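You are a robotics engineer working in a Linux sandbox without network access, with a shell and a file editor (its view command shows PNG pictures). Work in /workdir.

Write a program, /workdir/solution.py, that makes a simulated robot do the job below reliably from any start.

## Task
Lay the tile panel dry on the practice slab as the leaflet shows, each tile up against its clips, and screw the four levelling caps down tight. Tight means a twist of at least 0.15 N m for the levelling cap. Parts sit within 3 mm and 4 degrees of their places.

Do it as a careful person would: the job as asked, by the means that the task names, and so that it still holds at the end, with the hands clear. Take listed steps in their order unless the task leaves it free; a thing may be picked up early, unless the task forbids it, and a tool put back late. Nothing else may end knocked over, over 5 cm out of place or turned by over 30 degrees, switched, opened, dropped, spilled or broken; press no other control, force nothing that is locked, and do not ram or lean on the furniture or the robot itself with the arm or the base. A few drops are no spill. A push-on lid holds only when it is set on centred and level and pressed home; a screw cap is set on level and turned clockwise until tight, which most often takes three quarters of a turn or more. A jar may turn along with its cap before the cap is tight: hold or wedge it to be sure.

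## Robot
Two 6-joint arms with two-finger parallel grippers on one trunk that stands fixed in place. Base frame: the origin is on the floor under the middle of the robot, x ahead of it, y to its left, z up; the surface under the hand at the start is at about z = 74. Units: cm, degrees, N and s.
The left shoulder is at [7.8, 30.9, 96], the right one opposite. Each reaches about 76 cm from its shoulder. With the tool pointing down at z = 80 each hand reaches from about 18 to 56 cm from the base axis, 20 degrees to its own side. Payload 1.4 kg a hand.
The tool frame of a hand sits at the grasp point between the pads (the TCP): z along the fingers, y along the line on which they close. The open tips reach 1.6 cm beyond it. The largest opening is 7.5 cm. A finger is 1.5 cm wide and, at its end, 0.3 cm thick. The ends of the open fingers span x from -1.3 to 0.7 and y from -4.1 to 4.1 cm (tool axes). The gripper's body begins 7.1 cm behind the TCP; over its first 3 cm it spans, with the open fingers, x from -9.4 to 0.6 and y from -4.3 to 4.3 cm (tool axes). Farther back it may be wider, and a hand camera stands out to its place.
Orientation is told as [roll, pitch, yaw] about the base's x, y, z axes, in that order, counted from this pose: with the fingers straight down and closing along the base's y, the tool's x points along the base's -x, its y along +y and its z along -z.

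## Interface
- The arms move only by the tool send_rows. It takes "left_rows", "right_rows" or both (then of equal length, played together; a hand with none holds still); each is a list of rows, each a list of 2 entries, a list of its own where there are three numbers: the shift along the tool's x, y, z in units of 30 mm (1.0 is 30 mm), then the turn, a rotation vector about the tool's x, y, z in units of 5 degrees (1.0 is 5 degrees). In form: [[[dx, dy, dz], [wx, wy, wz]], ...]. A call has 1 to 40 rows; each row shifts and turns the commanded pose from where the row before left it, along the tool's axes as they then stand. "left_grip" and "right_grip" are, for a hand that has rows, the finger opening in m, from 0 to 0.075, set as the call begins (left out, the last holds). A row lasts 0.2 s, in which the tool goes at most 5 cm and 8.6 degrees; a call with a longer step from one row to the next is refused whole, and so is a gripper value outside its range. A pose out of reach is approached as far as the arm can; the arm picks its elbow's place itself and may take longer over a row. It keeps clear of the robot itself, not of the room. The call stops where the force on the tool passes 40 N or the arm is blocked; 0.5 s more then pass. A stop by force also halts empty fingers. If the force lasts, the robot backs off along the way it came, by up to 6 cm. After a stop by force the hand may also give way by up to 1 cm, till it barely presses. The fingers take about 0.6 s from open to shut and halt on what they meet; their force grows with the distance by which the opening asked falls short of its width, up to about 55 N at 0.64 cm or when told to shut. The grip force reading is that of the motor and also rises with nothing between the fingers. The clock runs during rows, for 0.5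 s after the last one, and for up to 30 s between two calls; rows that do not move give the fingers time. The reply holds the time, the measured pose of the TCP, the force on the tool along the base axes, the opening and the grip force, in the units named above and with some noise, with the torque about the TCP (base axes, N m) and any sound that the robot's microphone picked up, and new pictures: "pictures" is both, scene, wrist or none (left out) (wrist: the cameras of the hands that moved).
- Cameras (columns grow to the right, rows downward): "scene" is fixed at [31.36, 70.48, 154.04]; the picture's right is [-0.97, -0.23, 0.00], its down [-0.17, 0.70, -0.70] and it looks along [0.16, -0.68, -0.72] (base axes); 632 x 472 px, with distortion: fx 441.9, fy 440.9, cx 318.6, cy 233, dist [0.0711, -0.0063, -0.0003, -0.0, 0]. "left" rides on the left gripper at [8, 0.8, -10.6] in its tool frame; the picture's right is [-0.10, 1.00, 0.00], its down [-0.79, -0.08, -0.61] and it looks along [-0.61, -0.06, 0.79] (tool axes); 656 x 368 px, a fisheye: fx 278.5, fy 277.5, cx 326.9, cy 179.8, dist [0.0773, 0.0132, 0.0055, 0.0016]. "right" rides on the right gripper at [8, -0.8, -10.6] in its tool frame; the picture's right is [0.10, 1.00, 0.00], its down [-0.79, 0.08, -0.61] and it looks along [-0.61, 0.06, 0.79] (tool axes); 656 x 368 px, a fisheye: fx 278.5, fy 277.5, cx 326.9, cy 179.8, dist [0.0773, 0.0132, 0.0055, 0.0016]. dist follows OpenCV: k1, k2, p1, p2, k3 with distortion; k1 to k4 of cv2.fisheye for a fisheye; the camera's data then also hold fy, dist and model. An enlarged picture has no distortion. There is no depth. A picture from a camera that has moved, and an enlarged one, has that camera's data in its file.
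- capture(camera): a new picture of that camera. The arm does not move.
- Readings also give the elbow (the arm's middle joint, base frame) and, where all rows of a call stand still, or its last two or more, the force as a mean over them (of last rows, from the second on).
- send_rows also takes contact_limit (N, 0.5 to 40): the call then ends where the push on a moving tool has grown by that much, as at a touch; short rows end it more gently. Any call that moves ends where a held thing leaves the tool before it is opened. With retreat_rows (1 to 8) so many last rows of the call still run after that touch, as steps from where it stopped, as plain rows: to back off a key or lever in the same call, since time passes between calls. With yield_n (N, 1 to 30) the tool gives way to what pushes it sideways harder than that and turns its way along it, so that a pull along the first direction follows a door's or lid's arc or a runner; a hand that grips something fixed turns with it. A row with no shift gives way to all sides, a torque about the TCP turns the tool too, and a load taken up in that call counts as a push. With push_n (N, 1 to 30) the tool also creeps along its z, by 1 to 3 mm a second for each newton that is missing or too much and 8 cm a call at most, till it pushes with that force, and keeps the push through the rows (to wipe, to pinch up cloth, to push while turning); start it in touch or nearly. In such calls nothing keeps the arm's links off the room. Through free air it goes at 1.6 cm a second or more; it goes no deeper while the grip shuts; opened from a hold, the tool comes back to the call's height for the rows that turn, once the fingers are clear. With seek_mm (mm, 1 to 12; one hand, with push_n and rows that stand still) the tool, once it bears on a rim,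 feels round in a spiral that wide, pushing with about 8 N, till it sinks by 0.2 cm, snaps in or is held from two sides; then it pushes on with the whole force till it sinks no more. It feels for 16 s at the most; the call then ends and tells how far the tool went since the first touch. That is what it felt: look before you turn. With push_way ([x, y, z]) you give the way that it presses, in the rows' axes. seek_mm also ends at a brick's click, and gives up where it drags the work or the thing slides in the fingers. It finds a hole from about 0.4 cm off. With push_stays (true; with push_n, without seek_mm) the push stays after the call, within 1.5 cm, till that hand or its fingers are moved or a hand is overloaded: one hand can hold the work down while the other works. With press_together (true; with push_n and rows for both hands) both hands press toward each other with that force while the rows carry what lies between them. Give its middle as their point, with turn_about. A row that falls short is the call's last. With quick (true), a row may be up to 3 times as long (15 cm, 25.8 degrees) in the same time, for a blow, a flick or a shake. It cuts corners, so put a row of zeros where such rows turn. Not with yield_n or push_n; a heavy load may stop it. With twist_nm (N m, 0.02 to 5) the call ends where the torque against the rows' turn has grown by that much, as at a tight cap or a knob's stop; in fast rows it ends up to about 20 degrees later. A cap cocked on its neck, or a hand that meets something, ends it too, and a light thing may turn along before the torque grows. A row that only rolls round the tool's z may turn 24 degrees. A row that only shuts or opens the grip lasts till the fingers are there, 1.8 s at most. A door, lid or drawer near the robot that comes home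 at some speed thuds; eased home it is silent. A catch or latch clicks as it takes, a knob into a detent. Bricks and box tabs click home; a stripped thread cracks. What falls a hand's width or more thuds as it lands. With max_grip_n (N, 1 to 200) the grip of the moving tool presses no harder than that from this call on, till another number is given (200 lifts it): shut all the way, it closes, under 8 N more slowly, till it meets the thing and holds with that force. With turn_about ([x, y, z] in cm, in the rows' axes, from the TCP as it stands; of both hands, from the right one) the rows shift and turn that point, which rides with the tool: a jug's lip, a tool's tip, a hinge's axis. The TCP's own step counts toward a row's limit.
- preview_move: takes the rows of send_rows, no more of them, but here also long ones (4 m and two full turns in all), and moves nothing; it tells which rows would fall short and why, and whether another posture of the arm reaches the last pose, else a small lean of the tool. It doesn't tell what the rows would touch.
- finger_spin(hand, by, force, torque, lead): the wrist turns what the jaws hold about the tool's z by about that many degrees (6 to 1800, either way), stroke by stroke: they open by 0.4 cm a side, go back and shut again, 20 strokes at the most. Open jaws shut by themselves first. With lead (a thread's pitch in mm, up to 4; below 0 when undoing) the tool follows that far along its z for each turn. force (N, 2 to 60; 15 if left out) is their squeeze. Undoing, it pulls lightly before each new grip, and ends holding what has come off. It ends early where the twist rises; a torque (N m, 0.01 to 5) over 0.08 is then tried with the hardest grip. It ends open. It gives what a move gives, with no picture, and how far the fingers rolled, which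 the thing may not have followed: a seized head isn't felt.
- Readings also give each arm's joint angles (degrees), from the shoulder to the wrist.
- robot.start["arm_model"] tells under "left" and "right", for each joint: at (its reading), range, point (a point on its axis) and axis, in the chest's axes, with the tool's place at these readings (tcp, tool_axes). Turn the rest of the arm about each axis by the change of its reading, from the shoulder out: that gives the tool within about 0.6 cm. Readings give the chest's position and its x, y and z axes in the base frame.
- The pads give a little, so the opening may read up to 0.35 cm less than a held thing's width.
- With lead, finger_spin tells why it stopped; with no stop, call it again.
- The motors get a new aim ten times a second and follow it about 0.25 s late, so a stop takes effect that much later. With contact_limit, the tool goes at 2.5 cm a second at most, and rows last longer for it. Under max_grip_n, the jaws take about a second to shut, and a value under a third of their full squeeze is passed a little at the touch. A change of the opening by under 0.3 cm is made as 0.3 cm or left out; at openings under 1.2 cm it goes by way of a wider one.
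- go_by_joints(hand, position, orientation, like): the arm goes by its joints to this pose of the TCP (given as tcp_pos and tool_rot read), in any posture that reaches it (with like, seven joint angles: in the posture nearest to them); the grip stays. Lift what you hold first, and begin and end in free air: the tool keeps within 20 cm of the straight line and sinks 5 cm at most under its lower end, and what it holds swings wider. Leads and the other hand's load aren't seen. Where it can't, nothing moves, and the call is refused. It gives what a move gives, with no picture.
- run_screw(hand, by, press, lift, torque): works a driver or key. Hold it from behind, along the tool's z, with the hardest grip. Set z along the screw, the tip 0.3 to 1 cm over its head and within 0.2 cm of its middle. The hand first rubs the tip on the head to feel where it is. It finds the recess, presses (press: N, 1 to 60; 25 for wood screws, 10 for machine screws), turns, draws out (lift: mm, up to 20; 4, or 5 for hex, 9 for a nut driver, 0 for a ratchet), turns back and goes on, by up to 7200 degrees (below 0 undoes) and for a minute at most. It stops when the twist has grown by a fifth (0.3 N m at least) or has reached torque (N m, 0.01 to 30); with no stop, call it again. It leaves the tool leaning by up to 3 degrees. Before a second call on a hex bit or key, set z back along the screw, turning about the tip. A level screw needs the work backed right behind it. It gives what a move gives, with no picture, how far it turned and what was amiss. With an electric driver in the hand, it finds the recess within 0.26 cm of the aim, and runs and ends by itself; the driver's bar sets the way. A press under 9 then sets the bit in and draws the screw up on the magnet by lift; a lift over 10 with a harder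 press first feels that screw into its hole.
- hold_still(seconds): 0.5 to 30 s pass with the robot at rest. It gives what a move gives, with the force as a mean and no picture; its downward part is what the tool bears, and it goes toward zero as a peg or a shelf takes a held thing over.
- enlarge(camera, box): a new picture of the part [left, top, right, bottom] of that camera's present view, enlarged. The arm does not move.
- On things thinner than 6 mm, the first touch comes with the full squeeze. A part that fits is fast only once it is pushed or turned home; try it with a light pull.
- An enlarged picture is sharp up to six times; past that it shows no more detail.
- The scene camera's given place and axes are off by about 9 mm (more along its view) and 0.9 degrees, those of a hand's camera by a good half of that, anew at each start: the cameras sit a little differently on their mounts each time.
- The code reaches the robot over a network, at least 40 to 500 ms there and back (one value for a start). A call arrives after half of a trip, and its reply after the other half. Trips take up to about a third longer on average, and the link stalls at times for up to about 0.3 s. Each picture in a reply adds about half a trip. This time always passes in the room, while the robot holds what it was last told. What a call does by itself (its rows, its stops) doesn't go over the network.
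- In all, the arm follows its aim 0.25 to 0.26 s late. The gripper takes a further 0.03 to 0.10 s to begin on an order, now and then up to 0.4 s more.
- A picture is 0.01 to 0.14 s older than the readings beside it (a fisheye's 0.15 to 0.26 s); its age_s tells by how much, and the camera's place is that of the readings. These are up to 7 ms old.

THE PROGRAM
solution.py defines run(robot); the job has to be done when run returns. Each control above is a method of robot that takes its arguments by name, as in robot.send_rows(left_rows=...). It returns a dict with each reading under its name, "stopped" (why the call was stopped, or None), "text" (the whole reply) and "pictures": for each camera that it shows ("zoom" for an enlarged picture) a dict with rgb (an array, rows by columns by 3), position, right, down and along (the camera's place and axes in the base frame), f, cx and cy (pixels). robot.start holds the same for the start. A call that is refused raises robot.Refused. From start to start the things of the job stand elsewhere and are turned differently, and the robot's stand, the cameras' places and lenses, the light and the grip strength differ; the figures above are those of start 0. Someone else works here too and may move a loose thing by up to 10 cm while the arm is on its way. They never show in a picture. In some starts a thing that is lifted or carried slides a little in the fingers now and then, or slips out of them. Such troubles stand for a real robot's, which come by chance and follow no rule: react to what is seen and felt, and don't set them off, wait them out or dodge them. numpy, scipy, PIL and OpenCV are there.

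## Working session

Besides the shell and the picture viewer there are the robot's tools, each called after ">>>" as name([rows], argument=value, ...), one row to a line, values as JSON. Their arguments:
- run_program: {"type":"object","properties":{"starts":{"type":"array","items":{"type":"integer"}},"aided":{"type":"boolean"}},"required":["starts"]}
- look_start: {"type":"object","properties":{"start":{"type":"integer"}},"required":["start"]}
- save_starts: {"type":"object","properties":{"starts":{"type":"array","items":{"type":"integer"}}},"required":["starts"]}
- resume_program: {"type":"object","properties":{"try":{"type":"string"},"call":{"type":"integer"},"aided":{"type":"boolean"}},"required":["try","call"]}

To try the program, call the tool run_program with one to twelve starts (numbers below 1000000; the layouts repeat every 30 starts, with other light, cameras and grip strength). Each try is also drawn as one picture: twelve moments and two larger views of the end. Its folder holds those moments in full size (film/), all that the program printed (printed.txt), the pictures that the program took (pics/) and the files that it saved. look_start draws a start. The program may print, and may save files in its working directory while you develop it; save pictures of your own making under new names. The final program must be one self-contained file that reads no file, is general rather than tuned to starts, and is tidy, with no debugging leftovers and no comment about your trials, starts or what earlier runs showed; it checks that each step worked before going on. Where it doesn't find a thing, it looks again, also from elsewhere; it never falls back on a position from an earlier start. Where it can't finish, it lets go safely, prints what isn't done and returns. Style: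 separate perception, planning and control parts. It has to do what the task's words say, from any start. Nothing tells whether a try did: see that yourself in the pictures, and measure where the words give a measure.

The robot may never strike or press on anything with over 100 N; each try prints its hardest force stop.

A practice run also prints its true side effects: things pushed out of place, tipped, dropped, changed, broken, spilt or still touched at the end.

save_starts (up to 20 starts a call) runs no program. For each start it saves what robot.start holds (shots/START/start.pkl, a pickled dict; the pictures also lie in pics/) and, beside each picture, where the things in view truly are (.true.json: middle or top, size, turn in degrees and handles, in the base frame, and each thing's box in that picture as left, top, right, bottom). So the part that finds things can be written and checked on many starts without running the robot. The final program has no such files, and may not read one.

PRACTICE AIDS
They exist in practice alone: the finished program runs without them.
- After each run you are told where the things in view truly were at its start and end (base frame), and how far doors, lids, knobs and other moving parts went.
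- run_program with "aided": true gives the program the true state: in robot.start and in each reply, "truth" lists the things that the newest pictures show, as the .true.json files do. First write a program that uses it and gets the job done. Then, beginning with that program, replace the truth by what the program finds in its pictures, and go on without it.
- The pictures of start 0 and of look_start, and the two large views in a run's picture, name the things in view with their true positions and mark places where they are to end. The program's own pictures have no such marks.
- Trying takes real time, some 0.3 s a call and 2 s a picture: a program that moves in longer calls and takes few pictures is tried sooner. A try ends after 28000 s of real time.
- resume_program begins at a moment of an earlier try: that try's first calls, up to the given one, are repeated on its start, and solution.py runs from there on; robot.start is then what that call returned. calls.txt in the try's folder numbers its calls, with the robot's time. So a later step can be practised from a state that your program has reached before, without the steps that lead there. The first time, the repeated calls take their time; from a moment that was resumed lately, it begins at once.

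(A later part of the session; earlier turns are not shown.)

```bash
cd /workdir/dev; cat src/00_head.py src/10_geometry.py src/20_things.py; cat rec.py
```

```text
"""Lays a dry tile panel on the practice slab and screws its levelling caps tight."""

import contextlib
import functools
import itertools
import math
from dataclasses import dataclass

import cv2
import numpy as np
from scipy import linalg, ndimage
from scipy.spatial import ConvexHull
from scipy.spatial.transform import Rotation


# =============================================================================
# Geometry: poses are 4 x 4 matrices, lengths are in cm, angles in degrees
# =============================================================================

X_AXIS, Y_AXIS, UP = np.eye(3)
FINGERS_DOWN = np.diag([-1.0, 1.0, -1.0])


def unit(v):
    v = np.asarray(v, float)
    return v / np.maximum(np.linalg.norm(v, axis=-1, keepdims=True), 1e-12)


def norm(v):
    return float(np.linalg.norm(v))


def columns(rows):
    return tuple(np.array(column) for column in zip(*rows))


def lowest_at(values):
    """The index of the least value of an array."""
    return np.unravel_index(values.argmin(), values.shape)


def turn(vector):
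    """Rotation matrix of a rotation vector."""
    return cv2.Rodrigues(np.radians(np.asarray(vector, float)))[0]


def turn_vector(rotation):
    return np.degrees(Rotation.from_matrix(rotation).as_rotvec())


def turn_between(a, b):
    """The shortest rotation vector that takes direction a to direction b."""
    axis = np.cross(a, b)
    return unit(axis) * math.degrees(math.atan2(norm(axis), np.dot(a, b)))


def pose(position=(0, 0, 0), rotation=None):
    result = np.eye(4)
    result[:3, 3] = position
    if rotation is not None:
        result[:3, :3] = rotation
    return result


def flat_pose(position, yaw=0.0):
    return pose(position, turn(UP * yaw))


def inverse(p):
    return pose(-p[:3, :3].T @ p[:3, 3], p[:3, :3].T)


def apply(p, points):
    return np.asarray(points, float) @ p[:3, :3].T + p[:3, 3]


def shifted(poses, shift):
    result = np.array(poses)
    result[..., :3, 3] += shift
    return result


def turned_about(p, vector, centre):
    rotation = turn(vector)
    return pose(centre + rotation @ (p[:3, 3] - centre), rotation @ p[:3, :3])


def moved(p, twist):
    """The pose shifted by twist[:3] and turned about its origin by twist[3:], in outer axes."""
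    return pose(p[:3, 3] + twist[:3], turn(twist[3:]) @ p[:3, :3])


def twist_between(a, b):
    """The twist that moves pose a to pose b."""
    return np.concatenate([b[:3, 3] - a[:3, 3], turn_vector(b[:3, :3] @ a[:3, :3].T)])


def yaw_of(p):
    return math.degrees(math.atan2(p[1, 0], p[0, 0]))


def lean_of(p):
    return math.degrees(math.acos(min(1.0, max(-1.0, p[2, 2]))))


def wrap(angle, period=360.0):
    return (angle + period / 2) % period - period / 2


def tool_rotation(yaw, tilt=0.0, roll=0.0):
    """Fingers down, tilted forward about their closing line, rolled sideways, then yawed."""
    return turn(UP * yaw) @ turn(X_AXIS * roll) @ turn(Y_AXIS * -tilt) @ FINGERS_DOWN


def spread_of(shifts, turns, axes=np.eye(3)):
    """Covariance of a twist, from its standard deviations along the given axes."""
    sigmas = np.concatenate([np.broadcast_to(shifts, 3), np.broadcast_to(turns, 3)])
    root = np.kron(np.eye(2), axes) * sigmas
    return root @ root.T


def spread_at(spread, lever):
    """A twist's spread, told for a point that lies at a lever's end."""
    carry = np.eye(6)
    carry[:3, 3:] = np.radians(np.cross(np.eye(3), lever).T)
    return carry @ spread @ carry.T


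def derivative(function, x, step=1e-3):
    """Jacobian, as twists, of a function that gives a pose."""
    at_x = function(x)
    return np.stack([twist_between(at_x, function(x + step * e)) for e in np.eye(len(x))], 1) / step


class Solid:
    """A convex solid: its corners, its face planes and the edges between its faces."""

    def __init__(self, corners):
        self.corners = np.asarray(corners, float)
        hull = ConvexHull(self.corners)
        self.planes = np.unique(hull.equations.round(6), axis=0)
        self.triangles = list(zip(self.corners[hull.simplices], hull.equations[:, :3]))
        self.edges = []
        for i, neighbours in enumerate(hull.neighbors):
            for k, j in enumerate(neighbours):
                one, other = hull.equations[i, :3], hull.equations[j, :3]
                if i < j and one @ other < 0.9995:
                    a, b = self.corners[np.delete(hull.simplices[i], k)]
                    self.edges.append((a, b, one, other))

    def crossed(self, start, ends, margin=0.0):
        """Which straight stretches from one start pass through the solid, grown by the margin."""
        at_start = self.planes[:, :3] @ start + self.planes[:, 3] - margin
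        change = (ends - start) @ self.planes[:, :3].T
        change[np.abs(change) < 1e-9] = 1e-9
        share = -at_start / change
        enter = np.where(change < 0, share, 0.0).max(axis=-1)
        leave = np.where(change > 0, share, 1.0).min(axis=-1)
        return np.maximum(enter, 0.0) < np.minimum(leave, 1.0)

    def distance(self, points):
        """How far points lie outside the solid, along its face normals."""
        return (points @ self.planes[:, :3].T + self.planes[:, 3]).max(axis=-1)


def oblong(half_x, half_y, z, centre=(0.0, 0.0)):
    return [(centre[0] + i * half_x, centre[1] + j * half_y, z)
            for i, j in ((-1, -1), (1, -1), (1, 1), (-1, 1))]


def block(half_x, half_y, low, high, centre=(0.0, 0.0)):
    return Solid(oblong(half_x, half_y, low, centre) + oblong(half_x, half_y, high, centre))


def ring(radius, z, count=24):
    angles = np.arange(count) * 2 * np.pi / count
    return [(radius * np.cos(a), radius * np.sin(a), z) for a in angles]


class Shape:
    """A thing as convex solids, with points along the edges by which pictures show it.

    Each point has the direction of its edge and the normals of the two faces that meet there.
    Where lines are given, each by its ends and its outward direction, they stand for the edges.
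    Marks are edges within the outline, such as the rim of a hole, each with the number of its solid.
    """

    def __init__(self, solids, spacing, lines=(), marks=(), most_points=100):
        self.solids = solids
        self.corners = np.concatenate([solid.corners for solid in solids])
        self.centre = (self.corners.min(axis=0) + self.corners.max(axis=0)) / 2
        self.radius = np.linalg.norm(self.corners - self.centre, axis=1).max()
        edges = ([(a, b, outward, outward, -1) for a, b, outward in lines]
                 or [edge + (i,) for i, solid in enumerate(solids) for edge in solid.edges])
        rows = []
        for marked, (a, b, one, other, owner) in [(False, edge) for edge in edges] + [(True, mark) for mark in marks]:
            count = min(max(1, round(norm(b - a) / spacing)), most_points)
            for share in (np.arange(count) + 0.5) / count:
                rows.append((a + share * (b - a), unit(b - a), one, other, owner, marked))
        self.points, self.along, self.one, self.other, self.owner, self.marked = columns(rows)

    def skin(self):
        """Points strewn over the surface, and its normals there."""
        triangles, normals = columns(pair for solid in self.solids for pair in solid.triangles)
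        areas = np.linalg.norm(np.cross(triangles[:, 1] - triangles[:, 0], triangles[:, 2] - triangles[:, 0]), axis=1)
        random = np.random.default_rng(0)
        chosen = random.choice(len(areas), 300, p=areas / areas.sum())
        points = np.einsum("ni,nij->nj", random.dirichlet((1, 1, 1), len(chosen)), triangles[chosen])
        outside = self.distance(points + 0.05 * normals[chosen]) > 0
        return points[outside], normals[chosen][outside]

    def distance(self, points):
        return np.min([solid.distance(points) for solid in self.solids], axis=0)

    def hides(self, eye, points, margin):
        return np.any([solid.crossed(eye, points, margin) for solid in self.solids], axis=0)


# =============================================================================
# The things of the job. The work frame lies on the middle of the slab's top, with x across the
# slab away from the robot and y along it. A part's frame lies in the middle of its underside.
# =============================================================================

SLAB_HALF = (11.54, 17.555)
TABLE_Z, BOARD_Z = -2.2, -1.0
SLAB_Z_IN_BASE, BACK_OF_BENCH = 76.2, 15.5
ROW_PITCH, TILE_PITCH = 5.36, 10.36
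POCKET_HALF, POCKET_DEPTH = (1.553, 1.849), 0.2
GROOVE_HALF, GROOVE_DEPTH, GROOVE_Y = (7.925, 0.534), 0.3, 15.996
POCKETS = [(i * ROW_PITCH / 2, j * TILE_PITCH / 2) for i in (1, -1) for j in (1, -1)]
GROOVES = [(0.0, GROOVE_Y), (0.0, -GROOVE_Y)]
TILE_THICKNESS, STRAP_TOP, CAP_HEIGHT = 1.0, 3.12, 3.4
THREAD_LENGTH, THREAD_PITCH = 1.25, 0.3


def over_slab(points, margin=0.0):
    return (np.abs(points[..., :2]) < np.add(SLAB_HALF, margin)).all(axis=-1)


def rim(centre, half, around_hollow):
    """The four lines round an oblong on the slab's top, each with the direction off that top."""
    corners = np.array(oblong(*half, 0.0, centre))
    sides = zip(corners, np.roll(corners, -1, axis=0))
    return [(a, b, unit(np.cross(UP, b - a)) * (1 if around_hollow else -1)) for a, b in sides]


def slab_shape():
    lines = rim((0.0, 0.0), SLAB_HALF, False)
    lines += [line for centre in POCKETS for line in rim(centre, POCKET_HALF, True)]
    lines += [line for centre in GROOVES for line in rim(centre, GROOVE_HALF, True)]
    return Shape([block(*SLAB_HALF, TABLE_Z, 0.0)], 0.5, lines)


def clip_shape():
    strap = Solid(oblong(0.145, 0.73, 0.19) + oblong(0.145, 0.73, 2.86) + oblong(0.04, 0.52, STRAP_TOP))
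    rib = Solid(oblong(1.31, 0.14, 0.19) + oblong(1.31, 0.14, 0.62) + oblong(1.31, 0.02, 0.8))
    return Shape([block(1.5, 1.8, 0.0, 0.17), strap, rib], 0.3)


def loop(corners, facing, outward, solid):
    """Marks round a face; the faces next to it look outward, or inward round a hole."""
    corners = np.array(corners)
    return [(a, b, facing, unit(unit(np.cross(b - a, UP)) * outward + facing * (outward < 0)), solid)
            for a, b in zip(corners, np.roll(corners, -1, axis=0))]


def cap_shape():
    flange = Solid(ring(1.88, 0.0) + ring(1.88, 0.49) + ring(1.31, 1.08))
    body = Solid(ring(1.32, 1.08) + ring(1.32, CAP_HEIGHT))
    marks = (loop(ring(0.77, CAP_HEIGHT, 12), UP, -1, 1) + loop(ring(0.8, 0.35, 12), -UP, -1, 0)
             + loop(ring(1.88, 0.49), UP, 1, 0))
    return Shape([flange, body], 0.4, marks=marks)


def tile_shape():
    solid = Solid(oblong(2.37, 4.87, 0.0) + oblong(2.5, 5.0, 0.13) + oblong(2.5, 5.0, 0.92) + oblong(2.42, 4.92, 1.0))
    return Shape([solid], 0.5, marks=loop(oblong(2.47, 4.97, 0.97), UP, 1, 0))


def trim_shape():
    solid = Solid(oblong(7.765, 0.415, 0.0) + oblong(7.85, 0.5, 0.085) + oblong(7.85, 0.5, 1.25) + oblong(7.85, 0.45, 1.3))
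    return Shape([solid], 0.17, most_points=32)


@dataclass(eq=False)
class Kind:
    """A kind of thing. Its colours are blobs in the space of log(r/g), log(b/g) and the log of
    the brightness, all against the slab's grey: each is a middle and three widths.
    growth tells by how many pixels its outline usually looks too wide."""
    name: str
    sort: str
    shape: Shape
    colours: list
    growth: float = 0.0

    def glare(self):
        """The blobs on the way from its colour to white, where a face mirrors a light."""
        middle = np.array(self.colours[0][0])
        widths = (0.045, 0.06, 0.2) + np.abs(middle) * (0.08, 0.08, 0.0)
        return [(middle + share * ((0.0, 0.0, 0.2) - middle), widths) for share in (0.25, 0.5, 0.75, 1.0)]


TILE_SHAPE = tile_shape()
SLAB = Kind("slab", "slab", slab_shape(), [((0, 0, -0.1), (0.12, 0.12, 0.45))])
WHITE = Kind("white tile", "tile", TILE_SHAPE, [((0.0, 0.015, 0.13), (0.04, 0.07, 0.15)),
                                                ((0.07, -0.1, -0.35), (0.035, 0.05, 0.2))])
GREEN = Kind("green tile", "tile", TILE_SHAPE, [((-0.33, -0.12, -0.7), (0.08, 0.06, 0.35)),
                                                ((-0.16, -0.05, -0.25), (0.04, 0.04, 0.15))], -0.8)
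BLACK = Kind("black tile", "tile", TILE_SHAPE, [((0.01, 0.01, -0.85), (0.035, 0.05, 0.25))], -0.35)
TRIM = Kind("edge trim", "trim", trim_shape(),
            [((0.2, -0.6, -0.35), (0.04, 0.07, 0.3)), ((0.38, -0.9, -0.8), (0.06, 0.15, 0.3))])
CLIP = Kind("levelling clip", "clip", clip_shape(), [((0.24, -1.55, -0.55), (0.06, 0.3, 0.4)),
                                                    ((0.1, -0.95, -0.15), (0.05, 0.15, 0.25))])
CAP = Kind("levelling cap", "cap", cap_shape(), [((1.1, -0.17, -0.95), (0.17, 0.13, 0.4)),
                                                ((1.0, -0.1, -1.9), (0.17, 0.13, 0.3))])
STOCK = {CLIP: 4, CAP: 4, GREEN: 4, WHITE: 4, BLACK: 1, TRIM: 2}


@dataclass(eq=False)
class Part:
    kind: Kind
    pose: np.ndarray
    spread: np.ndarray = None
    credit: float = 0.0
    placed: bool = False

    @property
    def centre(self):
        return apply(self.pose, self.kind.shape.centre)

    def distance(self, points):
        return self.kind.shape.distance(apply(inverse(self.pose), points))


# A finger in the tool frame, with y counted outward from its pad. Its sections, from the tip on,
# are z, least x, greatest x and thickness; its outline is the one that the hand's camera sees.
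FINGER_TIP = 1.46
FINGER_SECTIONS = [(FINGER_TIP, -0.6, 0.6, 0.28), (-1.4, -3.1, 0.6, 0.76), (-4.0, -6.0, 0.6, 1.9),
                   (-4.7, -9.4, 0.6, 2.2), (-6.6, -9.4, 0.6, 2.5)]
FINGER_OUTLINE = [(-3.98, 0.148, -2.53), (-1.86, 0.004, -0.15), (-0.557, 0.0, 1.297), (-0.228, 0.003, 1.336),
                  (0.488, 0.006, 1.342), (0.598, 0.234, 1.339), (0.567, 0.311, 1.155), (0.581, 0.759, -1.403),
                  (0.603, 1.46, -3.12)]
WIDEST_OPENING = 7.5


@functools.lru_cache(maxsize=64)
def hand_shape(opening):
    """The gripper with its fingers that far open, in the tool frame."""
    def corners(side, z, least, greatest, thickness):
        return [(x, side * (opening / 2 + y), z) for x in (least, greatest) for y in (0, thickness)]

    fingers = [Solid(corners(side, *a) + corners(side, *b))
               for side in (1, -1) for a, b in zip(FINGER_SECTIONS, FINGER_SECTIONS[1:])]
    return Shape(fingers + [block(5.1, 4.3, -10.1, -6.1, (-4.4, 0.0))], 0.4)


def open_fingers(opening):
    lines = []
    for side in (1, -1):
        points = (np.array(FINGER_OUTLINE) + Y_AXIS * opening / 2) * (1, side, 1)
        outward = [-side * Y_AXIS] * 4 + [UP] + [side * Y_AXIS] * 3
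        lines += zip(points, points[1:], outward)
    shape = Shape([block(2.0, opening / 2, -3.0, 1.4)], 0.15, lines)
    return Kind("fingers", "hand", shape, [((0, 0, -1.5), (0.2, 0.2, 0.5))])


# ---- dev recorder
import pickle as _pk,copy as _cp,time as _tm,os as _os,datetime as _dt
_T0=_dt.datetime.now();_LIMIT=100*60
def _real():return (_dt.datetime.now()-_T0).total_seconds()
class _Enough(BaseException):pass
np.set_printoptions(precision=2,suppress=True,linewidth=170)
def desc(T):
    y=T[:3,1];return f'{T[:3,3].round(1)} yaw{math.degrees(math.atan2(-y[0],y[1])):.0f} t{math.degrees(math.asin(-T[2,0])):.0f} r{math.degrees(math.asin(y[2])):.0f}'
_ARM=('aim','joints','slack','goal','opening','bend')
class _Rec:
    def __init__(s,robot):
        s._r=robot;s.Refused=robot.Refused;s.start=robot.start;s._f=open('rec.pkl','wb');s.n=0;s.t=0;s._put('start',{},robot.start)
    def _put(s,name,kw,r):
        r=dict(r);r['pictures']={k:{a:b for a,b in p.items() if a!='rgb'} for k,p in r.get('pictures',{}).items()}
        if name=='start':s._start=r
        _pk.dump((name,kw,r),s._f);s._f.flush()
    def note(s,**kw):_pk.dump(('note',kw,s.n),s._f);s._f.flush()
    def checkpoint(s,job):
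        h=job.hands;P=job.scene.parts;print(f'-- #{s.n} t {s.t:.0f} real {_real():.0f} cpu {_tm.process_time():.0f}')
        if h.held is None:s.note(tag='ck',start=s._start,n=s.n,busy=[a.hand for a in h.busy],
            arms=[dict({k:getattr(a,k) for k in _ARM},cal=(a.calibration.state,a.calibration.spread,a.calibration.base),grey=a.eye.grey,lag=(a.lag.weights,a.lag.spread)) for a in h.arms],
            parts=[(p.kind.name,p.pose,p.spread,p.credit,p.placed) for p in P],places=[(P.index(p.part) if p.part in P else None,p.tries,getattr(p,'tight',False)) for p in job.places])
    def restore(s,ck):
        s.start=s._start=ck['start'];job=Job(s);h=job.hands;K={k.name:k for k in STOCK}
        for a,d in zip(h.arms,ck['arms']):
            for k in _ARM:setattr(a,k,d[k])
            a.calibration.state,a.calibration.spread,a.calibration.base=d['cal'];a.eye.grey=d['grey'];a.eye.knows_slab=True;a.lag.weights,a.lag.spread=d['lag']
        h.busy=[a for a in h.arms if a.hand in ck['busy']];job.scene.parts=P=[Part(K[p[0]],*p[1:]) for p in ck['parts']]
        for p,(i,t,tight) in zip(job.places,ck['places']):p.part=None if i is None else P[i];p.tries=t;p.tight=tight
        return job
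    def __getattr__(s,name):
        f=getattr(s._r,name)
        def g(**kw):
            if _real()>_LIMIT:raise _Enough()
            try:r=f(**kw)
            except s.Refused as e:
                _pk.dump(('refused',kw,str(e)),s._f);raise
            s.n+=1;s.t=r.get('time',s.t);s._put(name,kw,r);return r
        return g
_run=run
def run(robot):
    global REC
    REC=_Rec(robot)
    import sys;out=sys.stdout;sys.stdout=open('log.txt','w',buffering=1)
    try:_run(REC)
    except _Enough:print('TIME LIMIT')
    finally:
        print(f'END #{REC.n} t {REC.t:.0f} real {_real():.0f} cpu {_tm.process_time():.0f}');sys.stdout=out;print(''.join(open('log.txt').readlines()[-2:])[-260:])
```

```bash
cd /workdir/dev; cat src/30_vision.py src/40_arm_model.py
```

```text
# =============================================================================
# Perception: pictures, and fitting the edges of a known shape to them
# =============================================================================

GLARE_WEIGHT = 0.5


def colour_space(colours):
    red, green, blue = np.moveaxis(np.maximum(colours, 0) + 0.04, -1, 0)
    return np.stack([np.log(red / green), np.log(blue / green), np.log((red + green + blue) / 3)], -1)


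def likeness(blobs, colours):
    """From 0 to 1, how near the colours are to any of some blobs."""
    features = colour_space(colours)
    apart = np.min([(((features - np.float32(middle)) / np.float32(widths)) ** 2).sum(axis=-1)
                    for middle, widths in blobs], axis=0)
    return 1 / (1 + (apart / 6) ** 2)


class View:
    """One picture with its lens; its colours are given against the slab's grey."""

    def __init__(self, picture, grey):
        self.image = cv2.GaussianBlur(np.float32(picture["rgb"] / grey), (0, 0), 0.6)
        self.size = np.array(self.image.shape[1::-1])
        self.focal = np.array([picture["f"], picture.get("fy", picture["f"])])
        self.centre = np.array([picture["cx"], picture["cy"]])
        self.bend = np.asarray(picture["dist"], float) if picture.get("model") == "fisheye" else None

    def project(self, points):
        """Pixels of points given in the camera's frame."""
        if self.bend is None:
            return points[..., :2] / np.maximum(points[..., 2:], 1e-3) * self.focal + self.centre
        aside = np.hypot(points[..., 0], points[..., 1])
        angle = np.arctan2(aside, points[..., 2])
        bent = angle * np.polyval([*self.bend[::-1], 1.0], angle * angle)
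        return points[..., :2] * (bent / np.maximum(aside, 1e-9))[..., None] * self.focal + self.centre

    def rays(self, pixels):
        """Directions, in the camera's frame, in which the pixels look."""
        flat = (np.asarray(pixels, float) - self.centre) / self.focal
        if self.bend is None:
            return unit(np.concatenate([flat, np.ones_like(flat[..., :1])], -1))
        bent = angle = np.linalg.norm(flat, axis=-1, keepdims=True)
        for _ in range(8):
            angle = (angle + bent / np.polyval([*self.bend[::-1], 1.0], angle * angle)) / 2
        return np.concatenate([unit(flat) * np.sin(angle), np.cos(angle)], -1)

    def shows(self, points, border=4):
        pixels = self.project(points)
        inside = ((pixels > border) & (pixels < self.size - 1 - border)).all(axis=-1)
        return inside & (unit(points)[..., 2] > 0.42)

    def colours(self, pixels):
        """Colours at a grid of pixels."""
        return cv2.remap(self.image, np.float32(pixels), None, cv2.INTER_LINEAR,
                         borderMode=cv2.BORDER_REPLICATE)


@dataclass
class Look:
    """The pictures taken from one place: a wide one first, then enlarged ones."""
    views: list
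    eye: np.ndarray
    tool: np.ndarray
    opening: float
    anchored: bool = False

    def in_camera(self, points):
        return apply(inverse(self.eye), points)

    def behind_hand(self, points, margin):
        to_tool = inverse(self.tool)
        hand = hand_shape(round(self.opening, 1))
        return hand.hides(apply(to_tool, self.eye[:3, 3]), apply(to_tool, points), margin)

    def hidden(self, points, others):
        """Which points lie behind the hand or the other parts, or too close to them to tell."""
        result = self.behind_hand(points, 0.12)
        eye = self.eye[:3, 3]
        sight = unit(points - eye)
        for part in others:
            shape, to_part = part.kind.shape, inverse(part.pose)
            centre = apply(part.pose, shape.centre) - eye
            near = centre @ centre - (sight @ centre) ** 2 < (shape.radius + 0.3) ** 2
            if near.any():
                result[near] |= shape.hides(apply(to_part, eye), apply(to_part, points[near]), 0.1)
        return result

    def sees(self, points):
        return self.views[0].shows(self.in_camera(points)) & ~self.behind_hand(points, 0.2)


def visible_edges(shape, placed, look, others):
    """The edge points of a shape that the camera should see, and which of them are its outline.

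    Also gives the share of the outline that nothing else hides."""
    eye = apply(inverse(placed), look.eye[:3, 3])
    sight = unit(eye - shape.points)
    one, other = (sight * shape.one).sum(axis=1), (sight * shape.other).sum(axis=1)
    outline = ((one > 0) != (other > 0)) & ~shape.marked | (shape.owner < 0)
    crease = (np.minimum(one, other) > 0.15) & (((shape.one * shape.other).sum(axis=1) < 0.6) | shape.marked)
    index = np.flatnonzero(outline | crease)
    for i, solid in enumerate(shape.solids if len(shape.solids) > 1 else ()):
        foreign = shape.owner[index] != i
        index = index[~(foreign & solid.crossed(eye, shape.points[index], 0.01))]
        beyond = shape.points[index] - 2 * shape.radius * sight[index]
        outline[index] &= ~((shape.owner[index] != i) & solid.crossed(eye, beyond))
    whole = max(1, outline[index].sum())
    if others is not None:
        index = index[~look.hidden(apply(placed, shape.points[index]), others)]
    return index, outline[index], whole


class Trace:
    """The edge points of a placed shape in one view, and what the picture holds across them.

    slope tells how many pixels each point moves outward for a twist of the shape; strength tells,
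    for each point and each of the offsets, how much it looks like the shape's edge there.
    Points that a sharper view shows are left out. Where a part is sunk in the slab, its outline is the slab's rim.
    """

    def __init__(self, kind, placed, look, view, visible, reach, sharper=()):
        shape, (index, outline, _) = kind.shape, visible
        points = apply(placed, shape.points[index])
        shown = view.shows(look.in_camera(points))
        for other in sharper:
            shown &= ~other.shows(look.in_camera(points))
        self.index, self.outline, points = index[shown], outline[shown], points[shown]
        self.count = len(self.index)
        if self.count == 0:
            return
        sunk = (points[:, 2] < 0) & over_slab(points) & (kind in (TRIM, CLIP))
        points[sunk, 2] = 0.0
        seen = look.in_camera(points)
        self.pixels = view.project(seen)
        flow = np.stack([view.project(seen + 1e-3 * axis) - self.pixels for axis in look.eye[:3, :3]], -1) / 1e-3
        along = unit(np.einsum("nij,nj->ni", flow, shape.along[self.index] @ placed[:3, :3].T))
        across = np.stack([-along[:, 1], along[:, 0]], 1)
        gain = np.einsum("ni,nij->nj", across, flow)
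        outward = (shape.one + shape.other)[self.index] @ placed[:3, :3].T
        sign = np.where((gain * outward).sum(axis=1) < 0, -1.0, 1.0)[:, None]
        self.across, self.gain = across * sign, gain * sign
        free = self.gain - np.outer(self.gain[:, 2] * sunk, UP)
        self.slope = np.concatenate([free, np.radians(np.cross(points - placed[:3, 3], free))], 1)
        self.step = 0.5 if reach <= 4 else 1.0
        self._read(kind, view, along, reach)

    def _read(self, kind, view, along, reach):
        near, far = round(1 / self.step), round(2 / self.step)
        count = math.ceil(reach / self.step) + far
        offsets = np.arange(-count, count + 1) * self.step
        line = self.pixels[:, None] + self.across[:, None] * offsets[:, None]
        profile = sum(view.colours(line + k * along[:, None]) for k in (-1, 0, 1)) / 3
        self.offsets = offsets[far:-far]
        inner, outer = profile[:, far - near:-far - near], profile[:, far + near:near - far]
        self.contrast = np.linalg.norm(inner - outer, axis=-1)
        relative = self.contrast / (np.linalg.norm(inner + outer, axis=-1) / 2 + 0.25)
        alike = likeness(kind.colours, profile)
        inside, outside = alike[:, :-2 * far], alike[:, 2 * far:]
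        if kind.sort == "slab":
            plausible = inside * ((inner - outer).sum(axis=-1) > 0)
        else:
            inside = np.maximum(inside, GLARE_WEIGHT * likeness(kind.glare, profile[:, :-2 * far]))
            plausible = np.where(self.outline[:, None], (0.15 + 0.85 * inside) * (1 - 0.7 * outside),
                                 0.5 * np.minimum(inside, outside))
        self.strength = plausible * relative ** 2 / (relative ** 2 + 0.07 ** 2)

    def matches(self, expected, tolerance):
        """For each point the offset and the strength of the best edge near where it is expected."""
        before, at, after = self.contrast[:, :-2], self.contrast[:, 1:-1], self.contrast[:, 2:]
        strength = self.strength[:, 1:-1] * (at >= before) * (at > after)
        nearness = np.exp(-0.5 * ((self.offsets[1:-1] - expected[:, None]) / tolerance) ** 2)
        best = np.arange(self.count), np.argmax(strength * nearness * np.sqrt(at), axis=1)
        bend = np.minimum(before[best] - 2 * at[best] + after[best], -1e-6)
        between = np.clip(0.5 * (before[best] - after[best]) / bend, -0.5, 0.5)
        return self.offsets[1:-1][best[1]] + between * self.step, strength[best]


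@dataclass
class Fit:
    """agreement: the share of the visible outline that the picture bears out;
    seen: the share of the whole outline that is visible."""
    pose: np.ndarray
    spread: np.ndarray
    agreement: float
    seen: float

    def holds(self, agreement=0.6, seen=0.25):
        return self.agreement >= agreement and self.seen >= seen


def search_twist(trace, spread, offset, information, doubt):
    """The twist that brings most edge points onto edges.

    Twists are drawn from the spread; the best of them are pulled in on ever sharper edges."""
    rows = np.arange(0, trace.count, 1 + trace.count // 160)
    slope = trace.slope[rows]
    twists = np.random.default_rng(0).standard_normal((1200, 6)) @ np.linalg.cholesky(spread).T
    twists[0] = 0

    def read(table):
        cells = np.rint((twists @ slope.T - trace.offsets[0]) / trace.step).astype(int) + 1
        return np.pad(table, ((0, 0), (1, 1)))[np.arange(len(rows)), cells.clip(0, table.shape[1] + 1)]

    def ranked(support):
        penalty = 0.003 * (((twists + offset) @ information) * (twists + offset)).sum(axis=1)
        return twists[np.argsort(penalty - read(support).mean(axis=1))]

    for blur, kept in zip(np.geomspace(max(doubt / 3, 1.2), 0.8, 4), (40, 24, 12, 6)):
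        apart = trace.offsets[:, None] - trace.offsets
        bell = np.exp(-0.5 * (apart / blur) ** 2) * trace.step
        mass = trace.strength[rows] @ bell
        pull = trace.strength[rows] @ (bell * apart) / (mass + 1e-3)
        support = np.tanh(mass / 2)
        twists = ranked(support)[:kept]
        for _ in range(3):
            weighted = slope.T * read(support)[:, None] / (4 * blur ** 2)
            push = np.einsum("kin,kn->ki", weighted, read(pull)) * 1.4 - (twists + offset) @ information
            twists = twists + np.linalg.solve(weighted @ slope + information, push[..., None])[..., 0]
    return ranked(support)[0]


def refine_twist(kind, traces, offset, information, tolerance):
    """The twist that fits the nearest edges best, with its spread and the share of edges that bear it out.

    Blur and rounded edges make an outline look a little wider or narrower; that is fitted too."""
    outline = np.concatenate([trace.outline for trace in traces])
    pixels_per_cm = np.concatenate([np.linalg.norm(trace.gain, axis=1) for trace in traces])
    slope = np.c_[np.concatenate([trace.slope for trace in traces]), outline * np.hypot(0.3, 0.012 * pixels_per_cm)]
    noise = np.hypot(0.35, 0.015 * pixels_per_cm)
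    found = [trace.matches(np.zeros(trace.count), tolerance * 1.5) for trace in traces]
    offsets, strength = (np.concatenate(column) for column in zip(*found))
    prior, usual = linalg.block_diag(information, 1.0), np.r_[-offset, kind.growth / 0.33]
    twist = np.r_[np.zeros(6), usual[6]]
    for _ in range(5):
        misfit = (offsets - slope @ twist) / (noise * tolerance)
        weights = strength / (1 + misfit ** 2) ** 2 / noise ** 2 / 3
        total = prior + slope.T @ (slope * weights[:, None])
        twist = np.linalg.solve(total, slope.T @ (weights * offsets) + prior @ usual)
    support = (np.abs(offsets - slope @ twist) < 2.2 * noise) & (strength > 0.12)
    weights = np.where(outline, 1.0, min(0.3, 0.2 * outline.sum() / max(1, (~outline).sum())))
    return twist[:6], np.linalg.inv(total)[:6, :6], float(support @ weights / max(weights.sum(), 1))


def fit_shape(kind, guess, spread, look, others=(), scope=1.0):
    """Fits a kind's shape to the pictures, from a guess at its pose with that spread.

    others are the parts that may hide it; with None, not even the hand can.
    scope is the share of the spread that is searched for the best edges."""
    information, placed = np.linalg.inv(spread), guess

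    def traces(views, reach):
        visible = visible_edges(kind.shape, placed, look, others)
        found = [Trace(kind, placed, look, view, visible, reach, views[i + 1:]) for i, view in enumerate(views)]
        return [trace for trace in found if trace.count], visible[2]

    def searched(view, doubted):
        for trace in traces([view], 1)[0]:
            doubt = np.sqrt(np.einsum("ni,ij,nj->n", trace.slope, doubted, trace.slope).mean())
            if doubt > 0.8 and trace.count >= 8:
                trace = traces([view], min(3 * doubt + 2, 40))[0][0]
                return moved(placed, search_twist(trace, doubted, twist_between(guess, placed), information, doubt))
        return placed

    for scale in (scope, 0.35 * scope):
        placed = searched(look.views[0], spread * scale ** 2)
    for views in [look.views[:1]] + [look.views] * (len(look.views) > 1):
        for tolerance in (3.0, 1.8, 1.5):
            found, whole = traces(views, min(4, 2 * tolerance))
            if sum(trace.count for trace in found) < 8:
                return Fit(guess, spread, 0.0, 0.0)
            twist, narrowed, agreement = refine_twist(kind, found, twist_between(guess, placed), information, tolerance)
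            placed = moved(placed, twist)
        if len(views) < len(look.views):
            placed = searched(look.views[-1], np.linalg.inv(information + np.linalg.inv(narrowed) / 6))
    return Fit(placed, narrowed, agreement, sum(trace.outline.sum() for trace in found) / whole)


# =============================================================================
# Perception: where an arm really is, learnt from its pictures of the slab and of its own fingers
# =============================================================================

UPPER_ARM, FOREARM, ELBOW_BEND = 26.4, math.hypot(6.0, 24.5), math.degrees(math.atan2(6.0, 24.5))
SHOULDER_OFFSET, WRIST_LINK, TOOL_OFFSET = 2.0, 7.4, np.array([4.4, 0.0, 16.63])
LOWEST_JOINTS = np.array([-148.0, -88.0, 31.0, -88.0, 2.0, -118.0])
HIGHEST_JOINTS = np.array([72.0, 118.0, 175.0, 88.0, 178.0, 118.0])


class Linkage:
    """An arm's joints as its motors tell them, in the robot's base frame.
    barred lists the postures that the robot has not let it take."""

    def __init__(self, side, chest):
        self.side, self.barred = side, []
        self.shoulder = np.asarray(chest) + (6.0, 30.0 * side, 0.0)
        self.flange = np.array([[1, 0, 0], [0, 0, -side], [0, side, 0]], float)

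    def chain(self, joints):
        """The points of shoulder, elbow, forearm's end and wrist, and the tool's pose."""
        swing = turn(UP * -self.side * joints[0])
        pitches = np.radians(np.cumsum(joints[1:4]) - (0, ELBOW_BEND, 0))
        links = np.stack([np.sin(pitches), np.zeros(3), np.cos(pitches)], 1) * [[UPPER_ARM], [FOREARM], [WRIST_LINK]]
        points = self.shoulder + np.cumsum(np.vstack([X_AXIS * SHOULDER_OFFSET, links]), axis=0) @ swing.T
        rotation = (swing @ turn(Y_AXIS * sum(joints[1:4])) @ turn(X_AXIS * -self.side * joints[4])
                    @ turn(Y_AXIS * joints[5]) @ self.flange)
        return points, pose(points[3] + rotation @ TOOL_OFFSET, rotation)

    def tool(self, joints):
        return self.chain(joints)[1]

    def joints(self, tools):
        """The joint angles for poses of the tool. Beyond reach the elbow's angle runs out of range."""
        x, y, z = np.moveaxis(tools[..., :3, 3] - tools[..., :3, :3] @ TOOL_OFFSET - self.shoulder, -1, 0)
        swing = np.arctan2(y, x)
        east, north, up = np.moveaxis(tools[..., :3, :3], (-2, -1), (0, 1))
        outward, sideways = east * np.cos(swing) + north * np.sin(swing), north * np.cos(swing) - east * np.sin(swing)
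        roll = np.arccos(np.clip(-self.side * sideways[2], -1, 1))
        pitch = np.arctan2(outward[2], up[2]) % (2 * np.pi)
        across = outward * np.cos(pitch) - up * np.sin(pitch)
        out = np.hypot(x, y) - SHOULDER_OFFSET - WRIST_LINK * np.sin(pitch)
        rise = z - WRIST_LINK * np.cos(pitch)
        cosine = (out * out + rise * rise - UPPER_ARM ** 2 - FOREARM ** 2) / (2 * UPPER_ARM * FOREARM)
        bend = np.arccos(np.clip(cosine, -1, 1))
        lift = np.arctan2(out, rise) - np.arctan2(FOREARM * np.sin(bend), UPPER_ARM + FOREARM * np.cos(bend))
        elbow = bend + math.radians(ELBOW_BEND)
        return np.degrees(np.stack([-self.side * swing, lift, elbow - 2 * np.maximum(0, cosine - 1), pitch - lift - elbow,
                                    roll, self.side * np.arctan2(across[1], across[0])], -1))

    def levers(self, joints):
        """The lever with which the hand's weight turns each joint."""
        points, tool = self.chain(joints)
        weight = points[3] + 7.0 * tool[:3, 2]
        swing = turn(UP * -self.side * joints[0])
        out = (weight - points[:3]) @ swing[:, 0]
        aside = self.side * (weight - points[3]) @ swing[:, 1]
        return np.array([0.0, out[0] - 40.0, out[1] - 25.0, out[2], aside, 0.0])


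class Calibration:
    """A Kalman filter over the errors of one arm: where its readings put the tool in the work frame.

    The state holds the joints' offsets, their play, their sag under the hand's weight, the shift
    and lean of the whole arm, the camera's seat on the hand, and a passing rest in the joints and
    in the tool's position that fades as the arm moves on.
    """

    OFFSET, PLAY, SAG, MOUNT, SEAT = (slice(i, i + 6) for i in range(0, 30, 6))
    REST, JOINT_REST, TOOL_REST = slice(30, 39), slice(30, 36), slice(36, 39)
    REST_SIGMAS = np.array([0.09, 0.02, 0.02, 0.08, 0.04, 0.05, 0.025, 0.025, 0.025])

    def __init__(self, linkage, camera_in_tool):
        self.linkage, self.camera_in_tool = linkage, camera_in_tool
        self.base = pose((0, 0, -SLAB_Z_IN_BASE))
        self.state = np.zeros(39)
        self.state[self.OFFSET] = (0, 0.8, -0.3, 0, 0, 0)
        self.state[self.PLAY] = (0.22, 0.06, 0.02, 0.05, 0.15, 0.13)
        self.state[self.SAG] = (0, 0.004, 0, 0.045, 0.02, 0)
        self.state[self.MOUNT] = (0, 0, -0.4, 0, -0.9, 0)
        self.spread = np.diag(np.concatenate([
            (2.6, 1.0, 1.0, 2.2, 2.0, 2.5), [0.04] * 6, (1e-4, 0.008, 0.008, 0.02, 0.03, 1e-4),
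            (2.5, 2.5, 0.5, 0.3, 0.5, 1e-4), [0.6] * 3, [0.45] * 3, self.REST_SIGMAS]) ** 2)

    def _true_joints(self, joints, slack, state):
        return (joints + state[self.OFFSET] + state[self.JOINT_REST] - state[self.PLAY] * slack
                + state[self.SAG] * self.linkage.levers(joints))

    def _mount(self, state):
        shoulder = pose(self.linkage.shoulder)
        return shifted(self.base @ moved(shoulder, state[self.MOUNT]) @ inverse(shoulder), state[self.TOOL_REST])

    def tool(self, joints, slack, state=None):
        """The tool's pose for these readings; slack tells, from -1 to 1, which way each joint trails."""
        state = self.state if state is None else state
        return self._mount(state) @ self.linkage.tool(self._true_joints(joints, slack, state))

    def camera(self, state=None):
        """The camera's pose in the tool frame."""
        return moved(self.camera_in_tool, (self.state if state is None else state)[self.SEAT])

    def rough_joints(self, tools):
        return self.linkage.joints(inverse(self._mount(self.state)) @ tools) - self.state[self.OFFSET]

    def joints(self, tool):
        """The readings at which the tool stands at this pose, with each joint amid its play."""
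        rough = self.rough_joints(tool)
        return 2 * rough + self.state[self.OFFSET] - self._true_joints(rough, 0.0, self.state)

    @property
    def play(self):
        return np.maximum(self.state[self.PLAY], 0.01)

    def travel(self, change):
        """Lets the passing rest fade after the joints have turned by that much."""
        fade = np.ones(39)
        fade[self.JOINT_REST] = np.exp(-0.05 - np.abs(change) / 1.5)
        fade[self.TOOL_REST] = math.exp(-0.02 - np.abs(change).max() / 20)
        self.state *= fade
        self.spread *= np.outer(fade, fade)
        self.spread[self.REST, self.REST] += np.diag((1 - fade[self.REST] ** 2) * self.REST_SIGMAS ** 2)

    def unsettle(self, factor):
        self.spread[self.REST, self.REST] += np.diag(self.REST_SIGMAS ** 2) * factor

    def learn(self, shows, measure, doubt):
        """Learns from a fit. shows(state) is the pose at which a thing should be seen;
        measure(pose, spread) fits it, or gives None; doubt is the spread of one picture alone."""
        slope, expected = derivative(shows, self.state), shows(self.state)
        spread = slope @ self.spread @ slope.T + doubt
        fit = measure(expected, spread)
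        if fit is None:
            return None
        misfit = twist_between(expected, fit.pose)
        surprise = misfit @ np.linalg.solve(spread, misfit) / 20
        if surprise > 1:
            self.unsettle(surprise)
            spread = slope @ self.spread @ slope.T + doubt * surprise
        gain = self.spread @ slope.T @ np.linalg.inv(spread)
        self.state = self.state + gain @ misfit
        self.state += gain @ (slope @ gain @ misfit - twist_between(expected, shows(self.state)))
        self.spread = self.spread - gain @ (spread - fit.spread) @ gain.T
        return fit
```

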